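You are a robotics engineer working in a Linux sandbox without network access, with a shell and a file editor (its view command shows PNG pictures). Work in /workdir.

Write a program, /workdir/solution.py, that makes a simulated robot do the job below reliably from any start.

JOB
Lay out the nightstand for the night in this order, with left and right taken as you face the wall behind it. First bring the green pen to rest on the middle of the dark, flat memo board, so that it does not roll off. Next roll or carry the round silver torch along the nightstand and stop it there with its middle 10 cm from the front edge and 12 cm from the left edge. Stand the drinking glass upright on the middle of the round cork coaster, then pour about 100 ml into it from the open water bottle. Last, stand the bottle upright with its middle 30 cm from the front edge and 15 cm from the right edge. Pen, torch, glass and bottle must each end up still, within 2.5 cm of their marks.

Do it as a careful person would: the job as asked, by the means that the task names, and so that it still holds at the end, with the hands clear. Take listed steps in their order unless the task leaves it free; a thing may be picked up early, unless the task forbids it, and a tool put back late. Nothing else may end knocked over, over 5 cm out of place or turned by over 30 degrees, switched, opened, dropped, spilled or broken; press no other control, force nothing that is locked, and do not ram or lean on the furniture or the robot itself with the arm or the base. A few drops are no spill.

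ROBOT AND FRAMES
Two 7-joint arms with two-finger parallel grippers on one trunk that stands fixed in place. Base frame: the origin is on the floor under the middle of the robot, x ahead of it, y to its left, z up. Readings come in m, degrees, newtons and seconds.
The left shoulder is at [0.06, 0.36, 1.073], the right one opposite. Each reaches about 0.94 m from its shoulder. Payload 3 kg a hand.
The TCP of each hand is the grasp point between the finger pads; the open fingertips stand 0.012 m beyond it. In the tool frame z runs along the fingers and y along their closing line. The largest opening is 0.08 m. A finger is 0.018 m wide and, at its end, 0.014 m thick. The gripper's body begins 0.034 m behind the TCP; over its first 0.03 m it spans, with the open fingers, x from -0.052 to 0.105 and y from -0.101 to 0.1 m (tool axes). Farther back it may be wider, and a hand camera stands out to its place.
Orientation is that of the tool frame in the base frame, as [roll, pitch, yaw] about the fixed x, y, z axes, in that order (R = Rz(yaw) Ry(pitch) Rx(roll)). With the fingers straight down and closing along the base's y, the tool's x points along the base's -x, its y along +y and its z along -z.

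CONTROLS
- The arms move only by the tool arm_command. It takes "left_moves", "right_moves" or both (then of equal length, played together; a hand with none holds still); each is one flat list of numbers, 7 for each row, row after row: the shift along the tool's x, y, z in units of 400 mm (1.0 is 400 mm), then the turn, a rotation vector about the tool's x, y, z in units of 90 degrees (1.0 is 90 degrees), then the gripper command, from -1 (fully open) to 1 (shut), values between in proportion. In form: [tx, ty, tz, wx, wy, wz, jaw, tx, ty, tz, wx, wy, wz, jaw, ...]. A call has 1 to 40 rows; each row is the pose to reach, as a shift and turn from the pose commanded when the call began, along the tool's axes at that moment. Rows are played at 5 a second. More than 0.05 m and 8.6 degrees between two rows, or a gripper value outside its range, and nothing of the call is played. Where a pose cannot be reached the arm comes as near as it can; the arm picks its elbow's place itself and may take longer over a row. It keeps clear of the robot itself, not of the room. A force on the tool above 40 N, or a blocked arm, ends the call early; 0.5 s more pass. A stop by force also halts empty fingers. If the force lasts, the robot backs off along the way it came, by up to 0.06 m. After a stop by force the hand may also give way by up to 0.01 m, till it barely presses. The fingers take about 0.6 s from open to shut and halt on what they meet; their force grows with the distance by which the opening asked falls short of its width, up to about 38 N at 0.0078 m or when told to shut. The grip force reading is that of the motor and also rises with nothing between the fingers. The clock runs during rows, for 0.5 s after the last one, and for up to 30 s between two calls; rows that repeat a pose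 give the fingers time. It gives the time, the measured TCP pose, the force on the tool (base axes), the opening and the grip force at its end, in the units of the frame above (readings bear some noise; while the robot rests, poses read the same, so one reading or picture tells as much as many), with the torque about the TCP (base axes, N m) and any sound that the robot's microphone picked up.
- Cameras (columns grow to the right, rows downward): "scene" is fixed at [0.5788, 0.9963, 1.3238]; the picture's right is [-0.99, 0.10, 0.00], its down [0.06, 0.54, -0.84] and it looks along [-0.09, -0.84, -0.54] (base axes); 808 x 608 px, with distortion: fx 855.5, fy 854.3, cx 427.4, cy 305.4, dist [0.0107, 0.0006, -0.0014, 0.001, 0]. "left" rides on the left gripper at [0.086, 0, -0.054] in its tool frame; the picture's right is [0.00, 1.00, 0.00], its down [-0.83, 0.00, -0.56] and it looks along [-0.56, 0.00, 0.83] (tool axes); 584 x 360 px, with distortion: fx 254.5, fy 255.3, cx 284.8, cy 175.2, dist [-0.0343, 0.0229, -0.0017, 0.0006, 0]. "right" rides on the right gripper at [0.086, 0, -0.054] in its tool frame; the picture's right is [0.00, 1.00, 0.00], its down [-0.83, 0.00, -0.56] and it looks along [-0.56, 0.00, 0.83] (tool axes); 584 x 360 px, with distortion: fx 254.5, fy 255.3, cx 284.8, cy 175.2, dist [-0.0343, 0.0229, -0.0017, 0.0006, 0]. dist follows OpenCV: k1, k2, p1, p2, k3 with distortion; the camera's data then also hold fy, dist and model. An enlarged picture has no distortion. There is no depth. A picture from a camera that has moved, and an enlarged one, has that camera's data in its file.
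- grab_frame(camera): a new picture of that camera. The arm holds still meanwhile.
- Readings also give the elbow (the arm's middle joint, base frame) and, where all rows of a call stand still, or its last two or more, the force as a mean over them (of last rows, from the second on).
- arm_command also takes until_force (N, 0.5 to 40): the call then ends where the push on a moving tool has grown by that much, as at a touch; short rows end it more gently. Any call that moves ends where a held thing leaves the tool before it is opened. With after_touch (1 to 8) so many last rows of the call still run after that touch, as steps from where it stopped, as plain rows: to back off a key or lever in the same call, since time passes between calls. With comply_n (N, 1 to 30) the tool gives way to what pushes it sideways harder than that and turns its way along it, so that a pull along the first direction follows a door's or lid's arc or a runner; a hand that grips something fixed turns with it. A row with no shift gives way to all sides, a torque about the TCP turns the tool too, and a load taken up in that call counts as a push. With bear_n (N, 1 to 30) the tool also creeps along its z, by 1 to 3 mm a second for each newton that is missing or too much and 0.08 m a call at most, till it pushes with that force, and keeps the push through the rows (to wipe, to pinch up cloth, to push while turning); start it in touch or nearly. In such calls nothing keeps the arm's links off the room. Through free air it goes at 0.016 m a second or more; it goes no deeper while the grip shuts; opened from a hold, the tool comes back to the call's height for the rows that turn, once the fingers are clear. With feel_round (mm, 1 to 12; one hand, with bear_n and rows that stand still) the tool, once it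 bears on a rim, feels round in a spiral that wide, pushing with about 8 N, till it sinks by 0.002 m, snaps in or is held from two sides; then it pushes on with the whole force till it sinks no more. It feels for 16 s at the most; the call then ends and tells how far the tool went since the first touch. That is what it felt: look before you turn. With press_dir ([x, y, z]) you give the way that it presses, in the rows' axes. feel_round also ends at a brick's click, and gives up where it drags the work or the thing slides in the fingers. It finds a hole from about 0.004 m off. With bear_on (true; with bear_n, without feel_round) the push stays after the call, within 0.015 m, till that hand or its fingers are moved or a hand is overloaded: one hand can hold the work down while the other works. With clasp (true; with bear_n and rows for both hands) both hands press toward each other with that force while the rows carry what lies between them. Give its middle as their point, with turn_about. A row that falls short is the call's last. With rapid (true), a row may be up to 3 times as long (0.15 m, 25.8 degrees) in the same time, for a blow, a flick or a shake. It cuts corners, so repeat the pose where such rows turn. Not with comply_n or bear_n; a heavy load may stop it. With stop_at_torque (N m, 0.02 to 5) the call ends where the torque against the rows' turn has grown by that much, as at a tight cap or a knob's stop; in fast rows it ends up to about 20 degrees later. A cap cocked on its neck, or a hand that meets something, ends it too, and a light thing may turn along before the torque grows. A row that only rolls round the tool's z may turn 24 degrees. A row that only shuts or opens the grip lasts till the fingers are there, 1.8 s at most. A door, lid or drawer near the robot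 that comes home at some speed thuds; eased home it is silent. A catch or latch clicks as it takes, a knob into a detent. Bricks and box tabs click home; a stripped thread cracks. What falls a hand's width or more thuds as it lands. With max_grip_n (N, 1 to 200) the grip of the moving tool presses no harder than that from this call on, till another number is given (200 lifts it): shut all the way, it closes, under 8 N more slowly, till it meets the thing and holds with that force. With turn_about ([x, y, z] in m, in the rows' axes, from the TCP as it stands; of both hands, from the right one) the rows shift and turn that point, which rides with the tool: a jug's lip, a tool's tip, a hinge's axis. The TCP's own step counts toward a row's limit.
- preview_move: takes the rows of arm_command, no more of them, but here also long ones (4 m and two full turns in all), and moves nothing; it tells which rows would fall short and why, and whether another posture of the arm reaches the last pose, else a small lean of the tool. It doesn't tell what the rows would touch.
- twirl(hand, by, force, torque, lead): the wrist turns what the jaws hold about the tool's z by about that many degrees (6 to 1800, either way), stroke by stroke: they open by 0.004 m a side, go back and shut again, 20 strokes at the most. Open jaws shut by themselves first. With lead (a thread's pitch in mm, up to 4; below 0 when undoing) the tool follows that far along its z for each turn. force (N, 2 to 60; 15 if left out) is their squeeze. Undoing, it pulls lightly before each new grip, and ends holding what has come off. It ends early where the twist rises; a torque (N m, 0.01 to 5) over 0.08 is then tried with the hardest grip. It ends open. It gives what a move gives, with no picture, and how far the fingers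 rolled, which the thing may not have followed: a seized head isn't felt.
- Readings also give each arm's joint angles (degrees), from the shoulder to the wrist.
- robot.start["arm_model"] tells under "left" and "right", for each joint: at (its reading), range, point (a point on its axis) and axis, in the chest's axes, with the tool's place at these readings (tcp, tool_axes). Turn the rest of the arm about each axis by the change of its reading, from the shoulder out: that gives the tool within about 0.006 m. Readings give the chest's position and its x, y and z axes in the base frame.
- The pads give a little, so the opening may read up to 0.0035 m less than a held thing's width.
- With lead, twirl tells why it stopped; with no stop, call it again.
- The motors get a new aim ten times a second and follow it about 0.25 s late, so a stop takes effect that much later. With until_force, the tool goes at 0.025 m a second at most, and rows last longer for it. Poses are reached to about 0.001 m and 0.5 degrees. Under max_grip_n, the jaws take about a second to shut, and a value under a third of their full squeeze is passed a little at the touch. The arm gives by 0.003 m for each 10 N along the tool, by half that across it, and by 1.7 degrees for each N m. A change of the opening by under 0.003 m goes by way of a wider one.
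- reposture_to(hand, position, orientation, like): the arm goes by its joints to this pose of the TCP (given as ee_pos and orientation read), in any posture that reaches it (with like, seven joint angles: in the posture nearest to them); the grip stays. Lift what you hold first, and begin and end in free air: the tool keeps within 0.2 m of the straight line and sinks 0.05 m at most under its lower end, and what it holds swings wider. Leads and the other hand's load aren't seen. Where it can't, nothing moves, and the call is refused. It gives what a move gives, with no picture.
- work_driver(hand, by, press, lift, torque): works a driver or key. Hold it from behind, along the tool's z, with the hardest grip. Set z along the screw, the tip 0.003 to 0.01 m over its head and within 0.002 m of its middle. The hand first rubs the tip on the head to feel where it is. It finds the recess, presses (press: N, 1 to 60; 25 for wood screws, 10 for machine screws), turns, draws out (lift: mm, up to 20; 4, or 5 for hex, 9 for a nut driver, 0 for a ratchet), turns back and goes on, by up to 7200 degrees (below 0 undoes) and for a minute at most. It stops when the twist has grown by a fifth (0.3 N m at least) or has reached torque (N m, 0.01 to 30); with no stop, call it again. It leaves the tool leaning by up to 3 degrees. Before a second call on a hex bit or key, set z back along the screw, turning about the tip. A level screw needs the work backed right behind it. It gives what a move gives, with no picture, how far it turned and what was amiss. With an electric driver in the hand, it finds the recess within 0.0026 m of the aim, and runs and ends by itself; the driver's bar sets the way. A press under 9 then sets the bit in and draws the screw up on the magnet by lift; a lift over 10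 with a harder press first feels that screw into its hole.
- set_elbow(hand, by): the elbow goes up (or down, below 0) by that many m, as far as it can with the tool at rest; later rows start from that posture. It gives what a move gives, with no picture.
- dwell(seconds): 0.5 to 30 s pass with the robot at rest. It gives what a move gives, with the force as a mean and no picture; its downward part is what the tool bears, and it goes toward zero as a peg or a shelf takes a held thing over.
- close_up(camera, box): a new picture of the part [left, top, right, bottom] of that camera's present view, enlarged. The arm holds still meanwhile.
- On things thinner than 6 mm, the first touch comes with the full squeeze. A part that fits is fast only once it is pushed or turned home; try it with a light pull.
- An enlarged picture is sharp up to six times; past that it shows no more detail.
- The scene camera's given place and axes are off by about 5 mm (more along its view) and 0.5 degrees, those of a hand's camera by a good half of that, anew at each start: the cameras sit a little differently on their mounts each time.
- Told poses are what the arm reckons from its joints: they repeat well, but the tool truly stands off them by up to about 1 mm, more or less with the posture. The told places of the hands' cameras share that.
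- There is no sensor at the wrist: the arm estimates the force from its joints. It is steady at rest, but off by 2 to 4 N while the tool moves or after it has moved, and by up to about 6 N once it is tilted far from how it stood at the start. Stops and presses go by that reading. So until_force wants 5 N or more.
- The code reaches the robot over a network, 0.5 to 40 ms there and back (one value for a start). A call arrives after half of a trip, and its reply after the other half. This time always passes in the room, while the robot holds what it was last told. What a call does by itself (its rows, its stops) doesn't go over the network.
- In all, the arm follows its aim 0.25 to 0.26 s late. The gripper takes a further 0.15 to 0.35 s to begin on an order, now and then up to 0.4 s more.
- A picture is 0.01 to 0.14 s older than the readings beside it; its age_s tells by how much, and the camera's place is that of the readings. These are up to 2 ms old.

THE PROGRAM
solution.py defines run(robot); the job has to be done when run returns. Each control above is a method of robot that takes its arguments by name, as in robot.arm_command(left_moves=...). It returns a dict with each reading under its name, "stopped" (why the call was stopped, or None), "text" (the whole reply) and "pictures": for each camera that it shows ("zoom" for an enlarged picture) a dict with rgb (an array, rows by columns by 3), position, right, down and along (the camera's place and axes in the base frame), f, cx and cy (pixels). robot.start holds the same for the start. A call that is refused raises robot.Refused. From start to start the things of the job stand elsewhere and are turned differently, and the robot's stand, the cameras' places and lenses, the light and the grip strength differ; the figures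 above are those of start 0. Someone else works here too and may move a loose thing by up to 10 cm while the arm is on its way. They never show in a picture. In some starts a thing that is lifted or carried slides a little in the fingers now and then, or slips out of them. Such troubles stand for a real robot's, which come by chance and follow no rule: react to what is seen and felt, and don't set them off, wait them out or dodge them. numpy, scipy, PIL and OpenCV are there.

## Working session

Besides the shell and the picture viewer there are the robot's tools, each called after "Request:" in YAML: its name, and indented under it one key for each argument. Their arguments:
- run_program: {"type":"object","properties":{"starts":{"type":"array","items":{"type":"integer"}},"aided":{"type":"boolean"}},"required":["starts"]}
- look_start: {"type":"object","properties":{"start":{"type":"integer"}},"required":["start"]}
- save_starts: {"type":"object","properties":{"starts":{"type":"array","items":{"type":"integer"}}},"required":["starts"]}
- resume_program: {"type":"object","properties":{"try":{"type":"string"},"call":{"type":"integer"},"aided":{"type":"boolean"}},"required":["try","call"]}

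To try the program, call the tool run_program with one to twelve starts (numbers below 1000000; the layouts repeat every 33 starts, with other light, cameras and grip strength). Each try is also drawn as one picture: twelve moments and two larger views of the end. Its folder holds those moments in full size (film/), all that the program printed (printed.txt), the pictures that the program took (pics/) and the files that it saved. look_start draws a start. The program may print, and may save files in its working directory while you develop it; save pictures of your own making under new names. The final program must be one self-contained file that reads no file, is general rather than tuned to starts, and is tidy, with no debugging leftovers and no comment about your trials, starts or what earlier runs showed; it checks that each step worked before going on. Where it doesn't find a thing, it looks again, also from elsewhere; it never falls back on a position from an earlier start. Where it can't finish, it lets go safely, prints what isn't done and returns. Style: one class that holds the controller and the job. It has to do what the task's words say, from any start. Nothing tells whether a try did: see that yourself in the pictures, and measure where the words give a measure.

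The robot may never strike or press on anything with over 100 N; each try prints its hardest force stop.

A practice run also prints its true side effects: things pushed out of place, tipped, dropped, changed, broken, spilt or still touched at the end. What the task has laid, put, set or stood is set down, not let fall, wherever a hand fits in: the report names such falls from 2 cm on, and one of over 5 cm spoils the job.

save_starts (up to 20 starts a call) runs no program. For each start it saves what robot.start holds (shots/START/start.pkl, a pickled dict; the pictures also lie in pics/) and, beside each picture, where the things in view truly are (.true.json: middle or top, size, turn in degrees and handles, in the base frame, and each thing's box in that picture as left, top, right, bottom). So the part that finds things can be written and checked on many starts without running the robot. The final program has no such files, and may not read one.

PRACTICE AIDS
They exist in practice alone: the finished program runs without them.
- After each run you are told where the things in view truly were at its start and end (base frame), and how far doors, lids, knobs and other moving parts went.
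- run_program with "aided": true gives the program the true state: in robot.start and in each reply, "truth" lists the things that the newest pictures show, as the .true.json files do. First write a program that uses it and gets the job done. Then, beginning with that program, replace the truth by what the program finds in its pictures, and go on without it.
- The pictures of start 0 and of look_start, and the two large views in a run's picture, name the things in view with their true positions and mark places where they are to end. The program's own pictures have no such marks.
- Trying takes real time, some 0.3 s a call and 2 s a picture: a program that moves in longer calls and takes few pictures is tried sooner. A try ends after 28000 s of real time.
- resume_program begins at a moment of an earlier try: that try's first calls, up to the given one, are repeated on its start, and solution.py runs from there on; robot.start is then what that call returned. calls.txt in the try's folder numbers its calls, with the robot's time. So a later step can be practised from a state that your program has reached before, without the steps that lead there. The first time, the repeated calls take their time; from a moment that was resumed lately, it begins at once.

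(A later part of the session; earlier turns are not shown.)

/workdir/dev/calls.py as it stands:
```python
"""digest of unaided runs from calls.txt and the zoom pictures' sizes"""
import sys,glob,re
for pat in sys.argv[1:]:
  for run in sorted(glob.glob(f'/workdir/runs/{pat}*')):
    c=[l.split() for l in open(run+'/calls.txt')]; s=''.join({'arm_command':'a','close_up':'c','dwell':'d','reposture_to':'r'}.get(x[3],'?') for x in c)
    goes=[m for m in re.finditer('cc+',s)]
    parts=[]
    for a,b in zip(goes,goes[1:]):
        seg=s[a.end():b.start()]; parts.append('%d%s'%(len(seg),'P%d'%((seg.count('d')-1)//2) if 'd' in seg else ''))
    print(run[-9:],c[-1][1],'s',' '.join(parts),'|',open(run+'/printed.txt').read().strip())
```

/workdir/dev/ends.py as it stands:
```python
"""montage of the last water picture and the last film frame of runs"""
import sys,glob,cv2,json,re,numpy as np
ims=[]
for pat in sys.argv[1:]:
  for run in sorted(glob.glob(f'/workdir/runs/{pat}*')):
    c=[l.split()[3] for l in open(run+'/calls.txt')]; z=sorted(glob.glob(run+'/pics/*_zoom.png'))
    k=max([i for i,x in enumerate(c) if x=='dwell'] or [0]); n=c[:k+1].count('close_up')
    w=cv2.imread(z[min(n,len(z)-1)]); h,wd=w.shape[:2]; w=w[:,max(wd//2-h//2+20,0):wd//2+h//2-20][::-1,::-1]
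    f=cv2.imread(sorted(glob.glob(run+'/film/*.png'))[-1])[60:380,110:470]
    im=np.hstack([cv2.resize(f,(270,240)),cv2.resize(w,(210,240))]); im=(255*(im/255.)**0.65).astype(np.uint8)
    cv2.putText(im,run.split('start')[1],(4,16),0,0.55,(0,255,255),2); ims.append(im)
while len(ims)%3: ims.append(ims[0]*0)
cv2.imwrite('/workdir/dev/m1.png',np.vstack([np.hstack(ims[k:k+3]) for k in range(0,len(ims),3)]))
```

View /workdir/dev/m1.png

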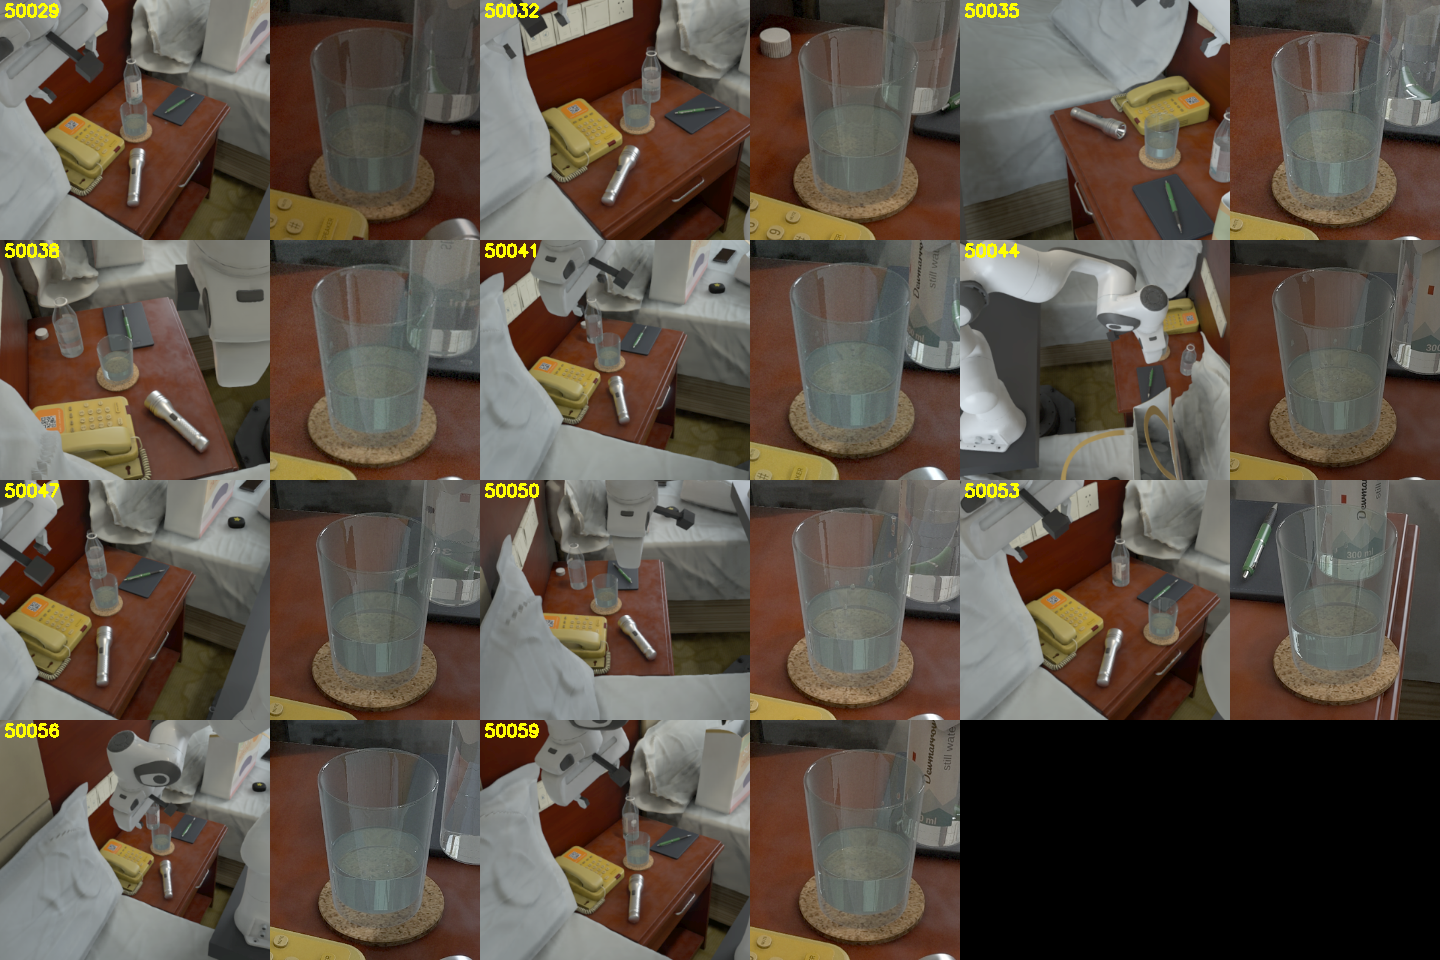

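```bash
cd /workdir; cmp solution.py dev/final_v5.py && echo same; wc solution.py; ls; ls runs 2>/dev/null | tail -5
```

```text
same
 1232  8611 73214 solution.py
dev
pics
runs
shots
solution.py
start0
045_start50047
045_start50050
045_start50053
045_start50056
045_start50059
```

Request:
run_program:
  starts: [50030,50033,50036,50039,50042,50045,50048,50051,50054,50057,50060]

```text
start 50030: the program ran to its end; ended at 245 s after 170 calls; force stops 0; side effects: none; picture: runs/046_start50030/film.png
truly, at the start (base frame, m): pen middle [0.558, 0.208, 0.555], turned -90.0 degrees; memo board middle [0.553, -0.149, 0.554], turned -77.0 degrees; torch middle [0.471, 0.073, 0.572], turned -90.0 degrees; nightstand top top [0.64, 0.027, 0.55], turned -90.0 degrees; tumbler middle [0.706, -0.127, 0.596], turned 93.0 degrees; coaster middle [0.616, -0.007, 0.553], turned 88.0 degrees; water bottle middle [0.807, -0.036, 0.637], turned 14.0 degrees; do-not-disturb switch middle [0.842, 0.196, 0.823], turned to -3.5 degrees (shut -4.0, open 4.0); make-up-room switch middle [0.842, 0.162, 0.823], turned to -3.5 degrees (shut -4.0, open 4.0); left lamp switch middle [0.842, 0.11, 0.823], turned to -3.5 degrees (shut -4.0, open 4.0); right lamp switch middle [0.842, 0.076, 0.823], turned to -3.5 degrees (shut -4.0, open 4.0); master switch middle [0.842, 0.007, 0.823], turned to 3.5 degrees (shut -4.0, open 4.0); telephone handset middle [0.731, 0.211, 0.602], turned -90.0 degrees; tote bag middle [0.536, -0.588, 0.724]; telephone redial key middle [0.656, 0.161, 0.581], slid to -0.0 (shut 0.0, open 0.002); telephone key star middle [0.678, 0.164, 0.583], slid to -0.0 (shut 0.0, open 0.002)
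truly, at the end (base frame, m): pen middle [0.553, -0.148, 0.562], turned -167.0 degrees; memo board middle [0.553, -0.149, 0.554], turned -77.0 degrees; torch middle [0.54, 0.178, 0.572], turned -60.0 degrees; nightstand top top [0.64, 0.027, 0.55], turned -90.0 degrees; tumbler middle [0.617, -0.001, 0.602], turned 79.0 degrees; coaster middle [0.616, -0.007, 0.553], turned 88.0 degrees; water bottle middle [0.738, -0.099, 0.637], turned -1.0 degrees; do-not-disturb switch middle [0.842, 0.196, 0.823], turned to -3.5 degrees (shut -4.0, open 4.0); make-up-room switch middle [0.842, 0.162, 0.823], turned to -3.5 degrees (shut -4.0, open 4.0); left lamp switch middle [0.842, 0.11, 0.823], turned to -3.5 degrees (shut -4.0, open 4.0); tote bag middle [0.536, -0.588, 0.724]; right lamp switch middle [0.842, 0.076, 0.823], turned to -3.5 degrees (shut -4.0, open 4.0); master switch middle [0.842, 0.007, 0.823], turned to 3.5 degrees (shut -4.0, open 4.0); left pillow middle [0.734, 0.608, 0.721]
truly, parts that move: do-not-disturb switch turns from -4 (shut) to 4 (open) degrees: -3.5 at the start, -3.5 to -3.5 on the way, -3.5 at the end; make-up-room switch turns from -4 (shut) to 4 (open) degrees: -3.5 at the start, -3.5 to -3.5 on the way, -3.5 at the end; left lamp switch turns from -4 (shut) to 4 (open) degrees: -3.5 at the start, -3.5 to -3.5 on the way, -3.5 at the end; right lamp switch turns from -4 (shut) to 4 (open) degrees: -3.5 at the start, -3.5 to -3.5 on the way, -3.5 at the end; master switch turns from -4 (shut) to 4 (open) degrees: 3.5 at the start, 3.5 to 3.5 on the way, 3.5 at the end; telephone redial key slides from 0 (shut) to 2 (open) mm: -0 at the start, -0 to -0 on the way, -0 at the end; telephone key star slides from 0 (shut) to 2 (open) mm: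 -0 at the start, -0 to -0 on the way, -0 at the end; telephone speaker key slides from 0 (shut) to 2 (open) mm: -0 at the start, -0 to -0 on the way, -0 at the end
Done; the glass holds about 97 ml.

start 50033: the program ran to its end; ended at 315 s after 201 calls; force stops 0; side effects: none; picture: runs/046_start50033/film.png
truly, at the start (base frame, m): pen middle [0.546, 0.1, 0.555], turned -90.0 degrees; memo board middle [0.527, -0.138, 0.554], turned 104.0 degrees; torch middle [0.482, 0.098, 0.572], turned -90.0 degrees; nightstand top top [0.64, 0.076, 0.55], turned -90.0 degrees; tumbler middle [0.727, -0.08, 0.596], turned -29.0 degrees; coaster middle [0.64, 0.06, 0.553], turned -90.0 degrees; water bottle middle [0.783, 0.044, 0.637], turned 144.0 degrees; do-not-disturb switch middle [0.842, 0.246, 0.823], turned to -3.5 degrees (shut -4.0, open 4.0); tote bag middle [0.535, -0.538, 0.724]; make-up-room switch middle [0.842, 0.212, 0.823], turned to -3.5 degrees (shut -4.0, open 4.0); telephone redial key middle [0.656, 0.211, 0.581], slid to -0.0 (shut 0.0, open 0.002); telephone key star middle [0.678, 0.214, 0.583], slid to -0.0 (shut 0.0, open 0.002); telephone speaker key middle [0.656, 0.174, 0.581], slid to -0.0 (shut 0.0, open 0.002); telephone key 0 middle [0.678, 0.195, 0.583], slid to -0.0 (shut 0.0, open 0.002); left lamp switch middle [0.842, 0.16, 0.823], turned to -3.5 degrees (shut -4.0, open 4.0); telephone key 7 middle [0.696, 0.214, 0.585], slid to -0.0 (shut 0.0, open 0.002)
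truly, at the end (base frame, m): pen middle [0.526, -0.138, 0.562], turned -166.0 degrees; memo board middle [0.527, -0.138, 0.554], turned 104.0 degrees; torch middle [0.538, 0.23, 0.572], turned -60.0 degrees; nightstand top top [0.64, 0.076, 0.55], turned -90.0 degrees; tumbler middle [0.637, 0.062, 0.602], turned -29.0 degrees; coaster middle [0.64, 0.06, 0.553], turned -90.0 degrees; water bottle middle [0.739, -0.049, 0.637], turned 171.0 degrees; do-not-disturb switch middle [0.842, 0.246, 0.823], turned to -3.5 degrees (shut -4.0, open 4.0); make-up-room switch middle [0.842, 0.212, 0.823], turned to -3.5 degrees (shut -4.0, open 4.0); left lamp switch middle [0.842, 0.16, 0.823], turned to -3.5 degrees (shut -4.0, open 4.0); tote bag middle [0.535, -0.538, 0.724]; right lamp switch middle [0.842, 0.126, 0.823], turned to -3.5 degrees (shut -4.0, open 4.0); master switch middle [0.842, 0.057, 0.823], turned to 3.5 degrees (shut -4.0, open 4.0); left pillow middle [0.734, 0.658, 0.721]
truly, parts that move: do-not-disturb switch turns from -4 (shut) to 4 (open) degrees: -3.5 at the start, -3.5 to -3.5 on the way, -3.5 at the end; make-up-room switch turns from -4 (shut) to 4 (open) degrees: -3.5 at the start, -3.5 to -3.5 on the way, -3.5 at the end; telephone redial key slides from 0 (shut) to 2 (open) mm: -0 at the start, -0 to -0 on the way, -0 at the end; telephone key star slides from 0 (shut) to 2 (open) mm: -0 at the start, -0 to -0 on the way, -0 at the end; telephone speaker key slides from 0 (shut) to 2 (open) mm: -0 at the start, -0 to -0 on the way, -0 at the end; telephone key 0 slides from 0 (shut) to 2 (open) mm: -0 at the start, -0 to -0 on the way, -0 at the end; left lamp switch turns from -4 (shut) to 4 (open) degrees: -3.5 at the start, -3.5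 to -3.5 on the way, -3.5 at the end; telephone key 7 slides from 0 (shut) to 2 (open) mm: -0 at the start, -0 to -0 on the way, -0 at the end
Done; the glass holds about 100 ml.

start 50036: the program ran to its end; ended at 277 s after 190 calls; force stops 0; side effects: none; picture: runs/046_start50036/film.png
truly, at the start (base frame, m): pen middle [0.428, 0.009, 0.555], turned -90.0 degrees; memo board middle [0.54, -0.15, 0.554], turned 0.0 degrees; torch middle [0.449, -0.174, 0.572], turned -90.0 degrees; nightstand top top [0.59, 0.027, 0.55], turned -90.0 degrees; tumbler middle [0.758, -0.089, 0.596], turned 27.0 degrees; coaster middle [0.59, 0.01, 0.553], turned -90.0 degrees; water bottle middle [0.741, 0.019, 0.637], turned -8.0 degrees; do-not-disturb switch middle [0.792, 0.196, 0.823], turned to -3.5 degrees (shut -4.0, open 4.0); make-up-room switch middle [0.792, 0.162, 0.823], turned to -3.5 degrees (shut -4.0, open 4.0); left lamp switch middle [0.792, 0.11, 0.823], turned to -3.5 degrees (shut -4.0, open 4.0); right lamp switch middle [0.792, 0.076, 0.823], turned to -3.5 degrees (shut -4.0, open 4.0); master switch middle [0.792, 0.007, 0.823], turned to 3.5 degrees (shut -4.0, open 4.0); telephone handset middle [0.681, 0.211, 0.602], turned -90.0 degrees; telephone key 7 middle [0.646, 0.164, 0.585], slid to -0.0 (shut 0.0, open 0.002); telephone key 4 middle [0.663, 0.164, 0.587], slid to -0.0 (shut 0.0, open 0.002); telephone key star middle [0.628, 0.164, 0.583], slid to -0.0 (shut 0.0, open 0.002)
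truly, at the end (base frame, m): pen middle [0.539, -0.15, 0.562], turned -90.0 degrees; memo board middle [0.54, -0.15, 0.554], turned 0.0 degrees; torch middle [0.489, 0.18, 0.572], turned -60.0 degrees; nightstand top top [0.59, 0.027, 0.55], turned -90.0 degrees; tumbler middle [0.589, 0.009, 0.602], turned 41.0 degrees; coaster middle [0.59, 0.01, 0.553], turned -90.0 degrees; water bottle middle [0.688, -0.101, 0.637], turned -9.0 degrees; do-not-disturb switch middle [0.792, 0.196, 0.823], turned to -3.5 degrees (shut -4.0, open 4.0); make-up-room switch middle [0.792, 0.162, 0.823], turned to -3.5 degrees (shut -4.0, open 4.0); left lamp switch middle [0.792, 0.11, 0.823], turned to -3.5 degrees (shut -4.0, open 4.0); tote bag middle [0.486, -0.588, 0.724]; right lamp switch middle [0.792, 0.076, 0.823], turned to -3.5 degrees (shut -4.0, open 4.0); master switch middle [0.792, 0.007, 0.823], turned to 3.5 degrees (shut -4.0, open 4.0); left pillow middle [0.684, 0.608, 0.721]
truly, parts that move: do-not-disturb switch turns from -4 (shut) to 4 (open) degrees: -3.5 at the start, -3.5 to -3.5 on the way, -3.5 at the end; make-up-room switch turns from -4 (shut) to 4 (open) degrees: -3.5 at the start, -3.5 to -3.5 on the way, -3.5 at the end; left lamp switch turns from -4 (shut) to 4 (open) degrees: -3.5 at the start, -3.5 to -3.5 on the way, -3.5 at the end; right lamp switch turns from -4 (shut) to 4 (open) degrees: -3.5 at the start, -3.5 to -3.5 on the way, -3.5 at the end; master switch turns from -4 (shut) to 4 (open) degrees: 3.5 at the start, 3.5 to 3.5 on the way, 3.5 at the end; telephone key 7 slides from 0 (shut) to 2 (open) mm: -0 at the start, -0 to -0 on the way, -0 at the end; telephone key 4 slides from 0 (shut) to 2 (open) mm: -0 at the start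, -0 to -0 on the way, -0 at the end; telephone key star slides from 0 (shut) to 2 (open) mm: -0 at the start, -0 to -0 on the way, -0 at the end
Done; the glass holds about 106 ml.

start 50039: the program ran to its end; ended at 275 s after 173 calls; force stops 0; side effects: none; picture: runs/046_start50039/film.png
truly, at the start (base frame, m): pen middle [0.525, 0.132, 0.555], turned -90.0 degrees; memo board middle [0.579, -0.196, 0.554], turned -97.0 degrees; torch middle [0.48, 0.048, 0.572], turned -90.0 degrees; nightstand top top [0.64, 0.026, 0.55], turned -90.0 degrees; tumbler middle [0.774, -0.067, 0.596], turned 132.0 degrees; coaster middle [0.64, 0.01, 0.553], turned -90.0 degrees; water bottle middle [0.793, 0.038, 0.637], turned 94.0 degrees; do-not-disturb switch middle [0.842, 0.196, 0.823], turned to -3.5 degrees (shut -4.0, open 4.0); make-up-room switch middle [0.842, 0.162, 0.823], turned to -3.5 degrees (shut -4.0, open 4.0); left lamp switch middle [0.842, 0.11, 0.823], turned to -3.5 degrees (shut -4.0, open 4.0); right lamp switch middle [0.842, 0.076, 0.823], turned to -3.5 degrees (shut -4.0, open 4.0); telephone handset middle [0.732, 0.211, 0.602], turned -90.0 degrees; telephone redial key middle [0.656, 0.161, 0.581], slid to -0.0 (shut 0.0, open 0.002); telephone key star middle [0.678, 0.164, 0.583], slid to -0.0 (shut 0.0, open 0.002); telephone key 7 middle [0.696, 0.164, 0.585], slid to -0.0 (shut 0.0, open 0.002); handset cord middle [0.661, 0.273, 0.557]
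truly, at the end (base frame, m): pen middle [0.576, -0.197, 0.562], turned -22.0 degrees; memo board middle [0.579, -0.196, 0.554], turned -97.0 degrees; torch middle [0.539, 0.177, 0.572], turned -120.0 degrees; nightstand top top [0.64, 0.026, 0.55], turned -90.0 degrees; tumbler middle [0.637, 0.013, 0.602], turned 116.0 degrees; coaster middle [0.64, 0.01, 0.553], turned -90.0 degrees; water bottle middle [0.739, -0.099, 0.637], turned 104.0 degrees; do-not-disturb switch middle [0.842, 0.196, 0.823], turned to -3.5 degrees (shut -4.0, open 4.0); make-up-room switch middle [0.842, 0.162, 0.823], turned to -3.5 degrees (shut -4.0, open 4.0); left lamp switch middle [0.842, 0.11, 0.823], turned to -3.5 degrees (shut -4.0, open 4.0); tote bag middle [0.535, -0.588, 0.724]; right lamp switch middle [0.842, 0.076, 0.823], turned to -3.5 degrees (shut -4.0, open 4.0); master switch middle [0.842, 0.007, 0.823], turned to 3.5 degrees (shut -4.0, open 4.0); left pillow middle [0.734, 0.608, 0.721]
truly, parts that move: do-not-disturb switch turns from -4 (shut) to 4 (open) degrees: -3.5 at the start, -3.5 to -3.5 on the way, -3.5 at the end; make-up-room switch turns from -4 (shut) to 4 (open) degrees: -3.5 at the start, -3.5 to -3.5 on the way, -3.5 at the end; left lamp switch turns from -4 (shut) to 4 (open) degrees: -3.5 at the start, -3.5 to -3.5 on the way, -3.5 at the end; right lamp switch turns from -4 (shut) to 4 (open) degrees: -3.5 at the start, -3.5 to -3.5 on the way, -3.5 at the end; telephone redial key slides from 0 (shut) to 2 (open) mm: -0 at the start, -0 to -0 on the way, -0 at the end; telephone key star slides from 0 (shut) to 2 (open) mm: -0 at the start, -0 to -0 on the way, -0 at the end; telephone key 7 slides from 0 (shut) to 2 (open) mm: -0 at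 the start, -0 to -0 on the way, -0 at the end; master switch turns from -4 (shut) to 4 (open) degrees: 3.5 at the start, 3.5 to 3.5 on the way, 3.5 at the end
Done; the glass holds about 101 ml.

start 50042: the program ran to its end; ended at 278 s after 183 calls; force stops 0; side effects: none; picture: runs/046_start50042/film.png
truly, at the start (base frame, m): pen middle [0.48, 0.235, 0.555], turned -90.0 degrees; memo board middle [0.59, -0.1, 0.554], turned 0.0 degrees; torch middle [0.47, 0.024, 0.572], turned -90.0 degrees; nightstand top top [0.64, 0.076, 0.55], turned -90.0 degrees; tumbler middle [0.8, -0.027, 0.596], turned -5.0 degrees; coaster middle [0.582, 0.063, 0.553], turned 15.0 degrees; water bottle middle [0.778, 0.064, 0.637], turned 83.0 degrees; do-not-disturb switch middle [0.842, 0.246, 0.823], turned to -3.5 degrees (shut -4.0, open 4.0); make-up-room switch middle [0.842, 0.212, 0.823], turned to -3.5 degrees (shut -4.0, open 4.0); telephone redial key middle [0.656, 0.211, 0.581], slid to -0.0 (shut 0.0, open 0.002); left lamp switch middle [0.842, 0.16, 0.823], turned to -3.5 degrees (shut -4.0, open 4.0); telephone handset middle [0.732, 0.261, 0.602], turned -90.0 degrees; handset cord middle [0.661, 0.323, 0.557]; telephone key star middle [0.678, 0.214, 0.583], slid to -0.0 (shut 0.0, open 0.002); telephone key 7 middle [0.696, 0.214, 0.585], slid to -0.0 (shut 0.0, open 0.002); telephone key 0 middle [0.678, 0.195, 0.583], slid to -0.0 (shut 0.0, open 0.002)
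truly, at the end (base frame, m): pen middle [0.589, -0.1, 0.562], turned -90.0 degrees; memo board middle [0.591, -0.101, 0.554], turned 0.0 degrees; torch middle [0.541, 0.23, 0.572], turned -60.0 degrees; nightstand top top [0.64, 0.076, 0.55], turned -90.0 degrees; tumbler middle [0.582, 0.067, 0.602], turned -19.0 degrees; coaster middle [0.582, 0.063, 0.553], turned 15.0 degrees; water bottle middle [0.74, -0.051, 0.637], turned 45.0 degrees; do-not-disturb switch middle [0.842, 0.246, 0.823], turned to -3.5 degrees (shut -4.0, open 4.0); make-up-room switch middle [0.842, 0.212, 0.823], turned to -3.5 degrees (shut -4.0, open 4.0); left lamp switch middle [0.842, 0.16, 0.823], turned to -3.5 degrees (shut -4.0, open 4.0); tote bag middle [0.535, -0.538, 0.724]; right lamp switch middle [0.842, 0.126, 0.823], turned to -3.5 degrees (shut -4.0, open 4.0); master switch middle [0.842, 0.057, 0.823], turned to 3.5 degrees (shut -4.0, open 4.0); left pillow middle [0.734, 0.658, 0.721]
truly, parts that move: do-not-disturb switch turns from -4 (shut) to 4 (open) degrees: -3.5 at the start, -3.5 to -3.5 on the way, -3.5 at the end; make-up-room switch turns from -4 (shut) to 4 (open) degrees: -3.5 at the start, -3.5 to -3.5 on the way, -3.5 at the end; telephone redial key slides from 0 (shut) to 2 (open) mm: -0 at the start, -0 to -0 on the way, -0 at the end; left lamp switch turns from -4 (shut) to 4 (open) degrees: -3.5 at the start, -3.5 to -3.5 on the way, -3.5 at the end; telephone key star slides from 0 (shut) to 2 (open) mm: -0 at the start, -0 to -0 on the way, -0 at the end; telephone key 7 slides from 0 (shut) to 2 (open) mm: -0 at the start, -0 to -0 on the way, -0 at the end; telephone key 0 slides from 0 (shut) to 2 (open) mm: -0 at the start, -0 to -0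 on the way, -0 at the end; master switch turns from -4 (shut) to 4 (open) degrees: 3.5 at the start, 3.5 to 3.5 on the way, 3.5 at the end
Done; the glass holds about 100 ml.

start 50045: the program ran to its end; ended at 330 s after 206 calls; force stops 0; side effects: none; picture: runs/046_start50045/film.png
truly, at the start (base frame, m): pen middle [0.413, 0.189, 0.555], turned -90.0 degrees; memo board middle [0.507, -0.11, 0.554], turned 40.0 degrees; torch middle [0.494, 0.104, 0.572], turned -90.0 degrees; nightstand top top [0.59, 0.076, 0.55], turned -90.0 degrees; tumbler middle [0.702, -0.021, 0.596], turned -96.0 degrees; coaster middle [0.59, 0.06, 0.553], turned -90.0 degrees; water bottle middle [0.694, 0.089, 0.637], turned -105.0 degrees; master switch middle [0.792, 0.057, 0.823], turned to 3.5 degrees (shut -4.0, open 4.0); do-not-disturb switch middle [0.792, 0.246, 0.823], turned to -3.5 degrees (shut -4.0, open 4.0); make-up-room switch middle [0.792, 0.212, 0.823], turned to -3.5 degrees (shut -4.0, open 4.0); left lamp switch middle [0.792, 0.16, 0.823], turned to -3.5 degrees (shut -4.0, open 4.0); right lamp switch middle [0.792, 0.126, 0.823], turned to -3.5 degrees (shut -4.0, open 4.0); lid middle [0.76, -0.12, 0.557], turned -90.0 degrees; telephone handset middle [0.682, 0.261, 0.602], turned -90.0 degrees; telephone key star middle [0.628, 0.214, 0.583], slid to -0.0 (shut 0.0, open 0.002); telephone redial key middle [0.606, 0.211, 0.581], slid to -0.0 (shut 0.0, open 0.002)
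truly, at the end (base frame, m): pen middle [0.505, -0.11, 0.562], turned -50.0 degrees; memo board middle [0.507, -0.11, 0.554], turned 40.0 degrees; torch middle [0.49, 0.23, 0.572], turned -61.0 degrees; nightstand top top [0.59, 0.076, 0.55], turned -90.0 degrees; tumbler middle [0.594, 0.066, 0.602], turned -98.0 degrees; coaster middle [0.597, 0.063, 0.553], turned -90.0 degrees; water bottle middle [0.689, -0.05, 0.637], turned -86.0 degrees; do-not-disturb switch middle [0.792, 0.246, 0.823], turned to -3.5 degrees (shut -4.0, open 4.0); make-up-room switch middle [0.792, 0.212, 0.823], turned to -3.5 degrees (shut -4.0, open 4.0); left lamp switch middle [0.792, 0.16, 0.823], turned to -3.5 degrees (shut -4.0, open 4.0); right lamp switch middle [0.792, 0.126, 0.823], turned to -3.5 degrees (shut -4.0, open 4.0); tote bag middle [0.485, -0.538, 0.724]; master switch middle [0.792, 0.057, 0.823], turned to 3.5 degrees (shut -4.0, open 4.0); left pillow middle [0.684, 0.658, 0.721]
truly, parts that move: master switch turns from -4 (shut) to 4 (open) degrees: 3.5 at the start, 3.5 to 3.5 on the way, 3.5 at the end; do-not-disturb switch turns from -4 (shut) to 4 (open) degrees: -3.5 at the start, -3.5 to -3.5 on the way, -3.5 at the end; make-up-room switch turns from -4 (shut) to 4 (open) degrees: -3.5 at the start, -3.5 to -3.5 on the way, -3.5 at the end; left lamp switch turns from -4 (shut) to 4 (open) degrees: -3.5 at the start, -3.5 to -3.5 on the way, -3.5 at the end; right lamp switch turns from -4 (shut) to 4 (open) degrees: -3.5 at the start, -3.5 to -3.5 on the way, -3.5 at the end; telephone key star slides from 0 (shut) to 2 (open) mm: -0 at the start, -0 to -0 on the way, -0 at the end; telephone redial key slides from 0 (shut) to 2 (open) mm: -0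 at the start, -0 to -0 on the way, -0 at the end; telephone flash key slides from 0 (shut) to 2 (open) mm: -0 at the start, -0 to -0 on the way, -0 at the end
Done; the glass holds about 106 ml.

start 50048: the program ran to its end; ended at 239 s after 163 calls; force stops 0; side effects: none; picture: runs/046_start50048/film.png
truly, at the start (base frame, m): pen middle [0.381, 0.229, 0.555], turned -90.0 degrees; memo board middle [0.49, -0.15, 0.554], turned 0.0 degrees; torch middle [0.384, -0.173, 0.572], turned -90.0 degrees; nightstand top top [0.54, 0.026, 0.55], turned -90.0 degrees; tumbler middle [0.695, -0.077, 0.596], turned 43.0 degrees; coaster middle [0.54, 0.01, 0.553], turned -90.0 degrees; water bottle middle [0.659, 0.051, 0.637], turned -102.0 degrees; do-not-disturb switch middle [0.742, 0.196, 0.823], turned to -3.5 degrees (shut -4.0, open 4.0); make-up-room switch middle [0.742, 0.162, 0.823], turned to -3.5 degrees (shut -4.0, open 4.0); left lamp switch middle [0.742, 0.11, 0.823], turned to -3.5 degrees (shut -4.0, open 4.0); master switch middle [0.742, 0.007, 0.823], turned to 3.5 degrees (shut -4.0, open 4.0); right lamp switch middle [0.742, 0.076, 0.823], turned to -3.5 degrees (shut -4.0, open 4.0); lid middle [0.71, -0.17, 0.557], turned -90.0 degrees; telephone handset middle [0.632, 0.211, 0.602], turned -90.0 degrees; near pillow middle [0.663, -0.543, 0.695]; telephone key star middle [0.578, 0.164, 0.583], slid to -0.0 (shut 0.0, open 0.002)
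truly, at the end (base frame, m): pen middle [0.486, -0.15, 0.562], turned -90.0 degrees; memo board middle [0.49, -0.15, 0.554], turned 0.0 degrees; torch middle [0.438, 0.181, 0.572], turned -60.0 degrees; nightstand top top [0.54, 0.026, 0.55], turned -90.0 degrees; tumbler middle [0.537, 0.007, 0.602], turned 60.0 degrees; coaster middle [0.54, 0.01, 0.553], turned -90.0 degrees; water bottle middle [0.639, -0.1, 0.637], turned -102.0 degrees; do-not-disturb switch middle [0.742, 0.196, 0.823], turned to -3.5 degrees (shut -4.0, open 4.0); make-up-room switch middle [0.742, 0.162, 0.823], turned to -3.5 degrees (shut -4.0, open 4.0); left lamp switch middle [0.742, 0.11, 0.823], turned to -3.5 degrees (shut -4.0, open 4.0); tote bag middle [0.435, -0.588, 0.724]; right lamp switch middle [0.742, 0.076, 0.823], turned to -3.5 degrees (shut -4.0, open 4.0); master switch middle [0.742, 0.007, 0.823], turned to 3.5 degrees (shut -4.0, open 4.0); left pillow middle [0.634, 0.608, 0.721]
truly, parts that move: do-not-disturb switch turns from -4 (shut) to 4 (open) degrees: -3.5 at the start, -3.5 to -3.5 on the way, -3.5 at the end; make-up-room switch turns from -4 (shut) to 4 (open) degrees: -3.5 at the start, -3.5 to -3.5 on the way, -3.5 at the end; left lamp switch turns from -4 (shut) to 4 (open) degrees: -3.5 at the start, -3.5 to -3.5 on the way, -3.5 at the end; master switch turns from -4 (shut) to 4 (open) degrees: 3.5 at the start, 3.5 to 3.5 on the way, 3.5 at the end; right lamp switch turns from -4 (shut) to 4 (open) degrees: -3.5 at the start, -3.5 to -3.5 on the way, -3.5 at the end; telephone key star slides from 0 (shut) to 2 (open) mm: -0 at the start, -0 to -0 on the way, -0 at the end; telephone redial key slides from 0 (shut) to 2 (open) mm: -0 at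 the start, -0 to -0 on the way, -0 at the end; telephone speaker key slides from 0 (shut) to 2 (open) mm: -0 at the start, -0 to -0 on the way, -0 at the end
Done; the glass holds about 105 ml.

start 50051: the program ran to its end; ended at 246 s after 167 calls; force stops 0; side effects: none; picture: runs/046_start50051/film.png
truly, at the start (base frame, m): pen middle [0.459, 0.029, 0.555], turned -90.0 degrees; memo board middle [0.59, -0.2, 0.554], turned 0.0 degrees; torch middle [0.507, 0.01, 0.572], turned -90.0 degrees; nightstand top top [0.64, -0.023, 0.55], turned -90.0 degrees; tumbler middle [0.759, -0.122, 0.596], turned 85.0 degrees; coaster middle [0.64, -0.04, 0.553], turned -90.0 degrees; water bottle middle [0.759, 0.001, 0.637], turned -102.0 degrees; do-not-disturb switch middle [0.842, 0.146, 0.823], turned to -3.5 degrees (shut -4.0, open 4.0); make-up-room switch middle [0.842, 0.112, 0.823], turned to -3.5 degrees (shut -4.0, open 4.0); telephone redial key middle [0.656, 0.111, 0.581], slid to -0.0 (shut 0.0, open 0.002); telephone key star middle [0.678, 0.114, 0.583], slid to -0.0 (shut 0.0, open 0.002); left lamp switch middle [0.842, 0.06, 0.823], turned to -3.5 degrees (shut -4.0, open 4.0); telephone speaker key middle [0.656, 0.074, 0.581], slid to -0.0 (shut 0.0, open 0.002); telephone key 0 middle [0.678, 0.096, 0.583], slid to -0.0 (shut 0.0, open 0.002); telephone handset middle [0.731, 0.161, 0.602], turned -90.0 degrees; telephone key 7 middle [0.696, 0.114, 0.585], slid to -0.0 (shut 0.0, open 0.002)
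truly, at the end (base frame, m): pen middle [0.588, -0.2, 0.562], turned -90.0 degrees; memo board middle [0.59, -0.2, 0.554], turned 0.0 degrees; torch middle [0.539, 0.13, 0.572], turned -60.0 degrees; nightstand top top [0.64, -0.023, 0.55], turned -90.0 degrees; tumbler middle [0.637, -0.038, 0.602], turned 104.0 degrees; coaster middle [0.64, -0.039, 0.553], turned -90.0 degrees; water bottle middle [0.739, -0.146, 0.637], turned -97.0 degrees; do-not-disturb switch middle [0.842, 0.146, 0.823], turned to -3.5 degrees (shut -4.0, open 4.0); make-up-room switch middle [0.842, 0.112, 0.823], turned to -3.5 degrees (shut -4.0, open 4.0); left lamp switch middle [0.842, 0.06, 0.823], turned to -3.5 degrees (shut -4.0, open 4.0); right lamp switch middle [0.842, 0.026, 0.823], turned to -3.5 degrees (shut -4.0, open 4.0); tote bag middle [0.536, -0.638, 0.724]; master switch middle [0.842, -0.043, 0.823], turned to 3.5 degrees (shut -4.0, open 4.0); left pillow middle [0.734, 0.558, 0.721]
truly, parts that move: do-not-disturb switch turns from -4 (shut) to 4 (open) degrees: -3.5 at the start, -3.5 to -3.5 on the way, -3.5 at the end; make-up-room switch turns from -4 (shut) to 4 (open) degrees: -3.5 at the start, -3.5 to -3.5 on the way, -3.5 at the end; telephone redial key slides from 0 (shut) to 2 (open) mm: -0 at the start, -0 to -0 on the way, -0 at the end; telephone key star slides from 0 (shut) to 2 (open) mm: -0 at the start, -0 to -0 on the way, -0 at the end; left lamp switch turns from -4 (shut) to 4 (open) degrees: -3.5 at the start, -3.5 to -3.5 on the way, -3.5 at the end; telephone speaker key slides from 0 (shut) to 2 (open) mm: -0 at the start, -0 to -0 on the way, -0 at the end; telephone key 0 slides from 0 (shut) to 2 (open) mm: -0 at the start,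 -0 to -0 on the way, -0 at the end; telephone key 7 slides from 0 (shut) to 2 (open) mm: -0 at the start, -0 to -0 on the way, -0 at the end
Done; the glass holds about 99 ml.

start 50054: the program ran to its end; ended at 265 s after 173 calls; force stops 0; side effects: none; picture: runs/046_start50054/film.png
truly, at the start (base frame, m): pen middle [0.512, 0.225, 0.555], turned -90.0 degrees; memo board middle [0.54, -0.15, 0.554], turned 0.0 degrees; torch middle [0.429, 0.128, 0.572], turned -90.0 degrees; nightstand top top [0.59, 0.027, 0.55], turned -90.0 degrees; tumbler middle [0.68, -0.141, 0.596], turned -13.0 degrees; coaster middle [0.601, 0.009, 0.553], turned -96.0 degrees; water bottle middle [0.75, 0.018, 0.637], turned 52.0 degrees; do-not-disturb switch middle [0.792, 0.196, 0.823], turned to -3.5 degrees (shut -4.0, open 4.0); make-up-room switch middle [0.792, 0.162, 0.823], turned to -3.5 degrees (shut -4.0, open 4.0); left lamp switch middle [0.792, 0.11, 0.823], turned to -3.5 degrees (shut -4.0, open 4.0); right lamp switch middle [0.792, 0.076, 0.823], turned to -3.5 degrees (shut -4.0, open 4.0); telephone handset middle [0.681, 0.211, 0.602], turned -90.0 degrees; master switch middle [0.792, 0.007, 0.823], turned to 3.5 degrees (shut -4.0, open 4.0); telephone key 1 middle [0.681, 0.164, 0.589], slid to -0.0 (shut 0.0, open 0.002); front desk key middle [0.703, 0.166, 0.592], slid to -0.0 (shut 0.0, open 0.002); telephone key 4 middle [0.663, 0.164, 0.587], slid to -0.0 (shut 0.0, open 0.002)
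truly, at the end (base frame, m): pen middle [0.537, -0.15, 0.562], turned -120.0 degrees; memo board middle [0.54, -0.15, 0.554], turned 0.0 degrees; torch middle [0.49, 0.18, 0.572], turned -60.0 degrees; nightstand top top [0.59, 0.027, 0.55], turned -90.0 degrees; tumbler middle [0.598, 0.009, 0.602], turned 3.0 degrees; coaster middle [0.601, 0.009, 0.553], turned -96.0 degrees; water bottle middle [0.692, -0.101, 0.637], turned 54.0 degrees; do-not-disturb switch middle [0.792, 0.196, 0.823], turned to -3.5 degrees (shut -4.0, open 4.0); make-up-room switch middle [0.792, 0.162, 0.823], turned to -3.5 degrees (shut -4.0, open 4.0); left lamp switch middle [0.792, 0.11, 0.823], turned to -3.5 degrees (shut -4.0, open 4.0); right lamp switch middle [0.792, 0.076, 0.823], turned to -3.5 degrees (shut -4.0, open 4.0); tote bag middle [0.486, -0.588, 0.724]; master switch middle [0.792, 0.007, 0.823], turned to 3.5 degrees (shut -4.0, open 4.0); left pillow middle [0.684, 0.608, 0.721]
truly, parts that move: do-not-disturb switch turns from -4 (shut) to 4 (open) degrees: -3.5 at the start, -3.5 to -3.5 on the way, -3.5 at the end; make-up-room switch turns from -4 (shut) to 4 (open) degrees: -3.5 at the start, -3.5 to -3.5 on the way, -3.5 at the end; left lamp switch turns from -4 (shut) to 4 (open) degrees: -3.5 at the start, -3.5 to -3.5 on the way, -3.5 at the end; right lamp switch turns from -4 (shut) to 4 (open) degrees: -3.5 at the start, -3.5 to -3.5 on the way, -3.5 at the end; master switch turns from -4 (shut) to 4 (open) degrees: 3.5 at the start, 3.5 to 3.5 on the way, 3.5 at the end; telephone key 1 slides from 0 (shut) to 2 (open) mm: -0 at the start, -0 to -0 on the way, -0 at the end; front desk key slides from 0 (shut) to 2 (open) mm: -0 at the start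, -0 to -0 on the way, -0 at the end; telephone key 4 slides from 0 (shut) to 2 (open) mm: -0 at the start, -0 to -0 on the way, -0 at the end
Done; the glass holds about 100 ml.

start 50057: the program ran to its end; ended at 242 s after 178 calls; force stops 0; side effects: none; picture: runs/046_start50057/film.png
truly, at the start (base frame, m): pen middle [0.521, 0.145, 0.555], turned -90.0 degrees; memo board middle [0.54, -0.2, 0.554], turned 0.0 degrees; torch middle [0.448, 0.05, 0.572], turned -90.0 degrees; nightstand top top [0.59, -0.024, 0.55], turned -90.0 degrees; tumbler middle [0.73, -0.113, 0.596], turned 148.0 degrees; coaster middle [0.59, -0.04, 0.553], turned -90.0 degrees; water bottle middle [0.709, 0.001, 0.637], turned -102.0 degrees; do-not-disturb switch middle [0.792, 0.146, 0.823], turned to -3.5 degrees (shut -4.0, open 4.0); make-up-room switch middle [0.792, 0.112, 0.823], turned to -3.5 degrees (shut -4.0, open 4.0); left lamp switch middle [0.792, 0.06, 0.823], turned to -3.5 degrees (shut -4.0, open 4.0); right lamp switch middle [0.792, 0.026, 0.823], turned to -3.5 degrees (shut -4.0, open 4.0); master switch middle [0.792, -0.043, 0.823], turned to 3.5 degrees (shut -4.0, open 4.0); telephone handset middle [0.681, 0.161, 0.602], turned -90.0 degrees; tote bag middle [0.485, -0.638, 0.724]; telephone redial key middle [0.606, 0.111, 0.581], slid to -0.0 (shut 0.0, open 0.002); telephone key star middle [0.628, 0.114, 0.583], slid to -0.0 (shut 0.0, open 0.002)
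truly, at the end (base frame, m): pen middle [0.538, -0.2, 0.562], turned -120.0 degrees; memo board middle [0.54, -0.2, 0.554], turned 0.0 degrees; torch middle [0.49, 0.129, 0.572], turned -61.0 degrees; nightstand top top [0.59, -0.024, 0.55], turned -90.0 degrees; tumbler middle [0.589, -0.042, 0.602], turned 163.0 degrees; coaster middle [0.59, -0.04, 0.553], turned -90.0 degrees; water bottle middle [0.689, -0.152, 0.637], turned -163.0 degrees; do-not-disturb switch middle [0.792, 0.146, 0.823], turned to -3.5 degrees (shut -4.0, open 4.0); make-up-room switch middle [0.792, 0.112, 0.823], turned to -3.5 degrees (shut -4.0, open 4.0); left lamp switch middle [0.792, 0.06, 0.823], turned to -3.5 degrees (shut -4.0, open 4.0); tote bag middle [0.485, -0.638, 0.724]; right lamp switch middle [0.792, 0.026, 0.823], turned to -3.5 degrees (shut -4.0, open 4.0); master switch middle [0.792, -0.043, 0.823], turned to 3.5 degrees (shut -4.0, open 4.0); left pillow middle [0.684, 0.558, 0.721]
truly, parts that move: do-not-disturb switch turns from -4 (shut) to 4 (open) degrees: -3.5 at the start, -3.5 to -3.5 on the way, -3.5 at the end; make-up-room switch turns from -4 (shut) to 4 (open) degrees: -3.5 at the start, -3.5 to -3.5 on the way, -3.5 at the end; left lamp switch turns from -4 (shut) to 4 (open) degrees: -3.5 at the start, -3.5 to -3.5 on the way, -3.5 at the end; right lamp switch turns from -4 (shut) to 4 (open) degrees: -3.5 at the start, -3.5 to -3.5 on the way, -3.5 at the end; master switch turns from -4 (shut) to 4 (open) degrees: 3.5 at the start, 3.5 to 3.5 on the way, 3.5 at the end; telephone redial key slides from 0 (shut) to 2 (open) mm: -0 at the start, -0 to -0 on the way, -0 at the end; telephone key star slides from 0 (shut) to 2 (open) mm: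 -0 at the start, -0 to -0 on the way, -0 at the end; telephone speaker key slides from 0 (shut) to 2 (open) mm: -0 at the start, -0 to -0 on the way, -0 at the end
Done; the glass holds about 97 ml.

start 50060: the program ran to its end; ended at 236 s after 167 calls; force stops 0; side effects: none; picture: runs/046_start50060/film.png
truly, at the start (base frame, m): pen middle [0.494, 0.104, 0.555], turned -90.0 degrees; memo board middle [0.556, -0.167, 0.554], turned 11.0 degrees; torch middle [0.451, 0.042, 0.572], turned -90.0 degrees; nightstand top top [0.59, 0.026, 0.55], turned -90.0 degrees; tumbler middle [0.688, -0.119, 0.596], turned 88.0 degrees; coaster middle [0.59, 0.01, 0.553], turned -90.0 degrees; water bottle middle [0.7, 0.031, 0.637], turned -31.0 degrees; do-not-disturb switch middle [0.792, 0.196, 0.823], turned to -3.5 degrees (shut -4.0, open 4.0); make-up-room switch middle [0.792, 0.162, 0.823], turned to -3.5 degrees (shut -4.0, open 4.0); left lamp switch middle [0.792, 0.11, 0.823], turned to -3.5 degrees (shut -4.0, open 4.0); right lamp switch middle [0.792, 0.076, 0.823], turned to -3.5 degrees (shut -4.0, open 4.0); master switch middle [0.792, 0.007, 0.823], turned to 3.5 degrees (shut -4.0, open 4.0); telephone handset middle [0.682, 0.211, 0.602], turned -90.0 degrees; telephone key star middle [0.628, 0.164, 0.583], slid to -0.0 (shut 0.0, open 0.002); telephone key 7 middle [0.646, 0.164, 0.585], slid to -0.0 (shut 0.0, open 0.002); telephone redial key middle [0.606, 0.161, 0.581], slid to -0.0 (shut 0.0, open 0.002)
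truly, at the end (base frame, m): pen middle [0.555, -0.169, 0.562], turned -51.0 degrees; memo board middle [0.556, -0.167, 0.554], turned 11.0 degrees; torch middle [0.489, 0.181, 0.572], turned -61.0 degrees; nightstand top top [0.59, 0.026, 0.55], turned -90.0 degrees; tumbler middle [0.587, 0.011, 0.602], turned 71.0 degrees; coaster middle [0.59, 0.01, 0.553], turned -90.0 degrees; water bottle middle [0.69, -0.1, 0.637], turned -37.0 degrees; do-not-disturb switch middle [0.792, 0.196, 0.823], turned to -3.5 degrees (shut -4.0, open 4.0); make-up-room switch middle [0.792, 0.162, 0.823], turned to -3.5 degrees (shut -4.0, open 4.0); left lamp switch middle [0.792, 0.11, 0.823], turned to -3.5 degrees (shut -4.0, open 4.0); right lamp switch middle [0.792, 0.076, 0.823], turned to -3.5 degrees (shut -4.0, open 4.0); tote bag middle [0.485, -0.588, 0.724]; master switch middle [0.792, 0.007, 0.823], turned to 3.5 degrees (shut -4.0, open 4.0); left pillow middle [0.684, 0.608, 0.721]
truly, parts that move: do-not-disturb switch turns from -4 (shut) to 4 (open) degrees: -3.5 at the start, -3.5 to -3.5 on the way, -3.5 at the end; make-up-room switch turns from -4 (shut) to 4 (open) degrees: -3.5 at the start, -3.5 to -3.5 on the way, -3.5 at the end; left lamp switch turns from -4 (shut) to 4 (open) degrees: -3.5 at the start, -3.5 to -3.5 on the way, -3.5 at the end; right lamp switch turns from -4 (shut) to 4 (open) degrees: -3.5 at the start, -3.5 to -3.5 on the way, -3.5 at the end; master switch turns from -4 (shut) to 4 (open) degrees: 3.5 at the start, 3.5 to 3.5 on the way, 3.5 at the end; telephone key star slides from 0 (shut) to 2 (open) mm: -0 at the start, -0 to -0 on the way, -0 at the end; telephone key 7 slides from 0 (shut) to 2 (open) mm: -0 at the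 start, -0 to -0 on the way, -0 at the end; telephone redial key slides from 0 (shut) to 2 (open) mm: -0 at the start, -0 to -0 on the way, -0 at the end
Done; the glass holds about 97 ml.
```

```bash
cd /workdir; python3 dev/ends.py 046; python3 dev/calls.py 046 | cut -c1-260
```

```text
tart50030 245.4 s 2 21 20 22 37 50P4 | Done; the glass holds about 97 ml.
tart50033 314.6 s 2 19 19 10 18 21 12 26 50P4 | Done; the glass holds about 100 ml.
tart50036 276.9 s 2 2 22 18 2 21 2 38 53P4 2 | Done; the glass holds about 106 ml.
tart50039 274.6 s 2 20 17 18 20 25 51P4 | Done; the glass holds about 101 ml.
tart50042 277.5 s 2 20 19 19 18 29 56P4 | Done; the glass holds about 100 ml.
tart50045 329.6 s 2 10 23 19 17 19 17 25 50P4 | Done; the glass holds about 106 ml.
tart50048 239.0 s 2 20 19 20 36 48P4 | Done; the glass holds about 105 ml.
tart50051 245.5 s 2 20 18 22 37 50P4 | Done; the glass holds about 99 ml.
tart50054 265.4 s 2 13 18 19 18 37 46P4 | Done; the glass holds about 100 ml.
tart50057 242.4 s 2 22 18 19 37 62P4 | Done; the glass holds about 97 ml.
tart50060 236.0 s 2 21 18 19 37 52P4 | Done; the glass holds about 97 ml.
```

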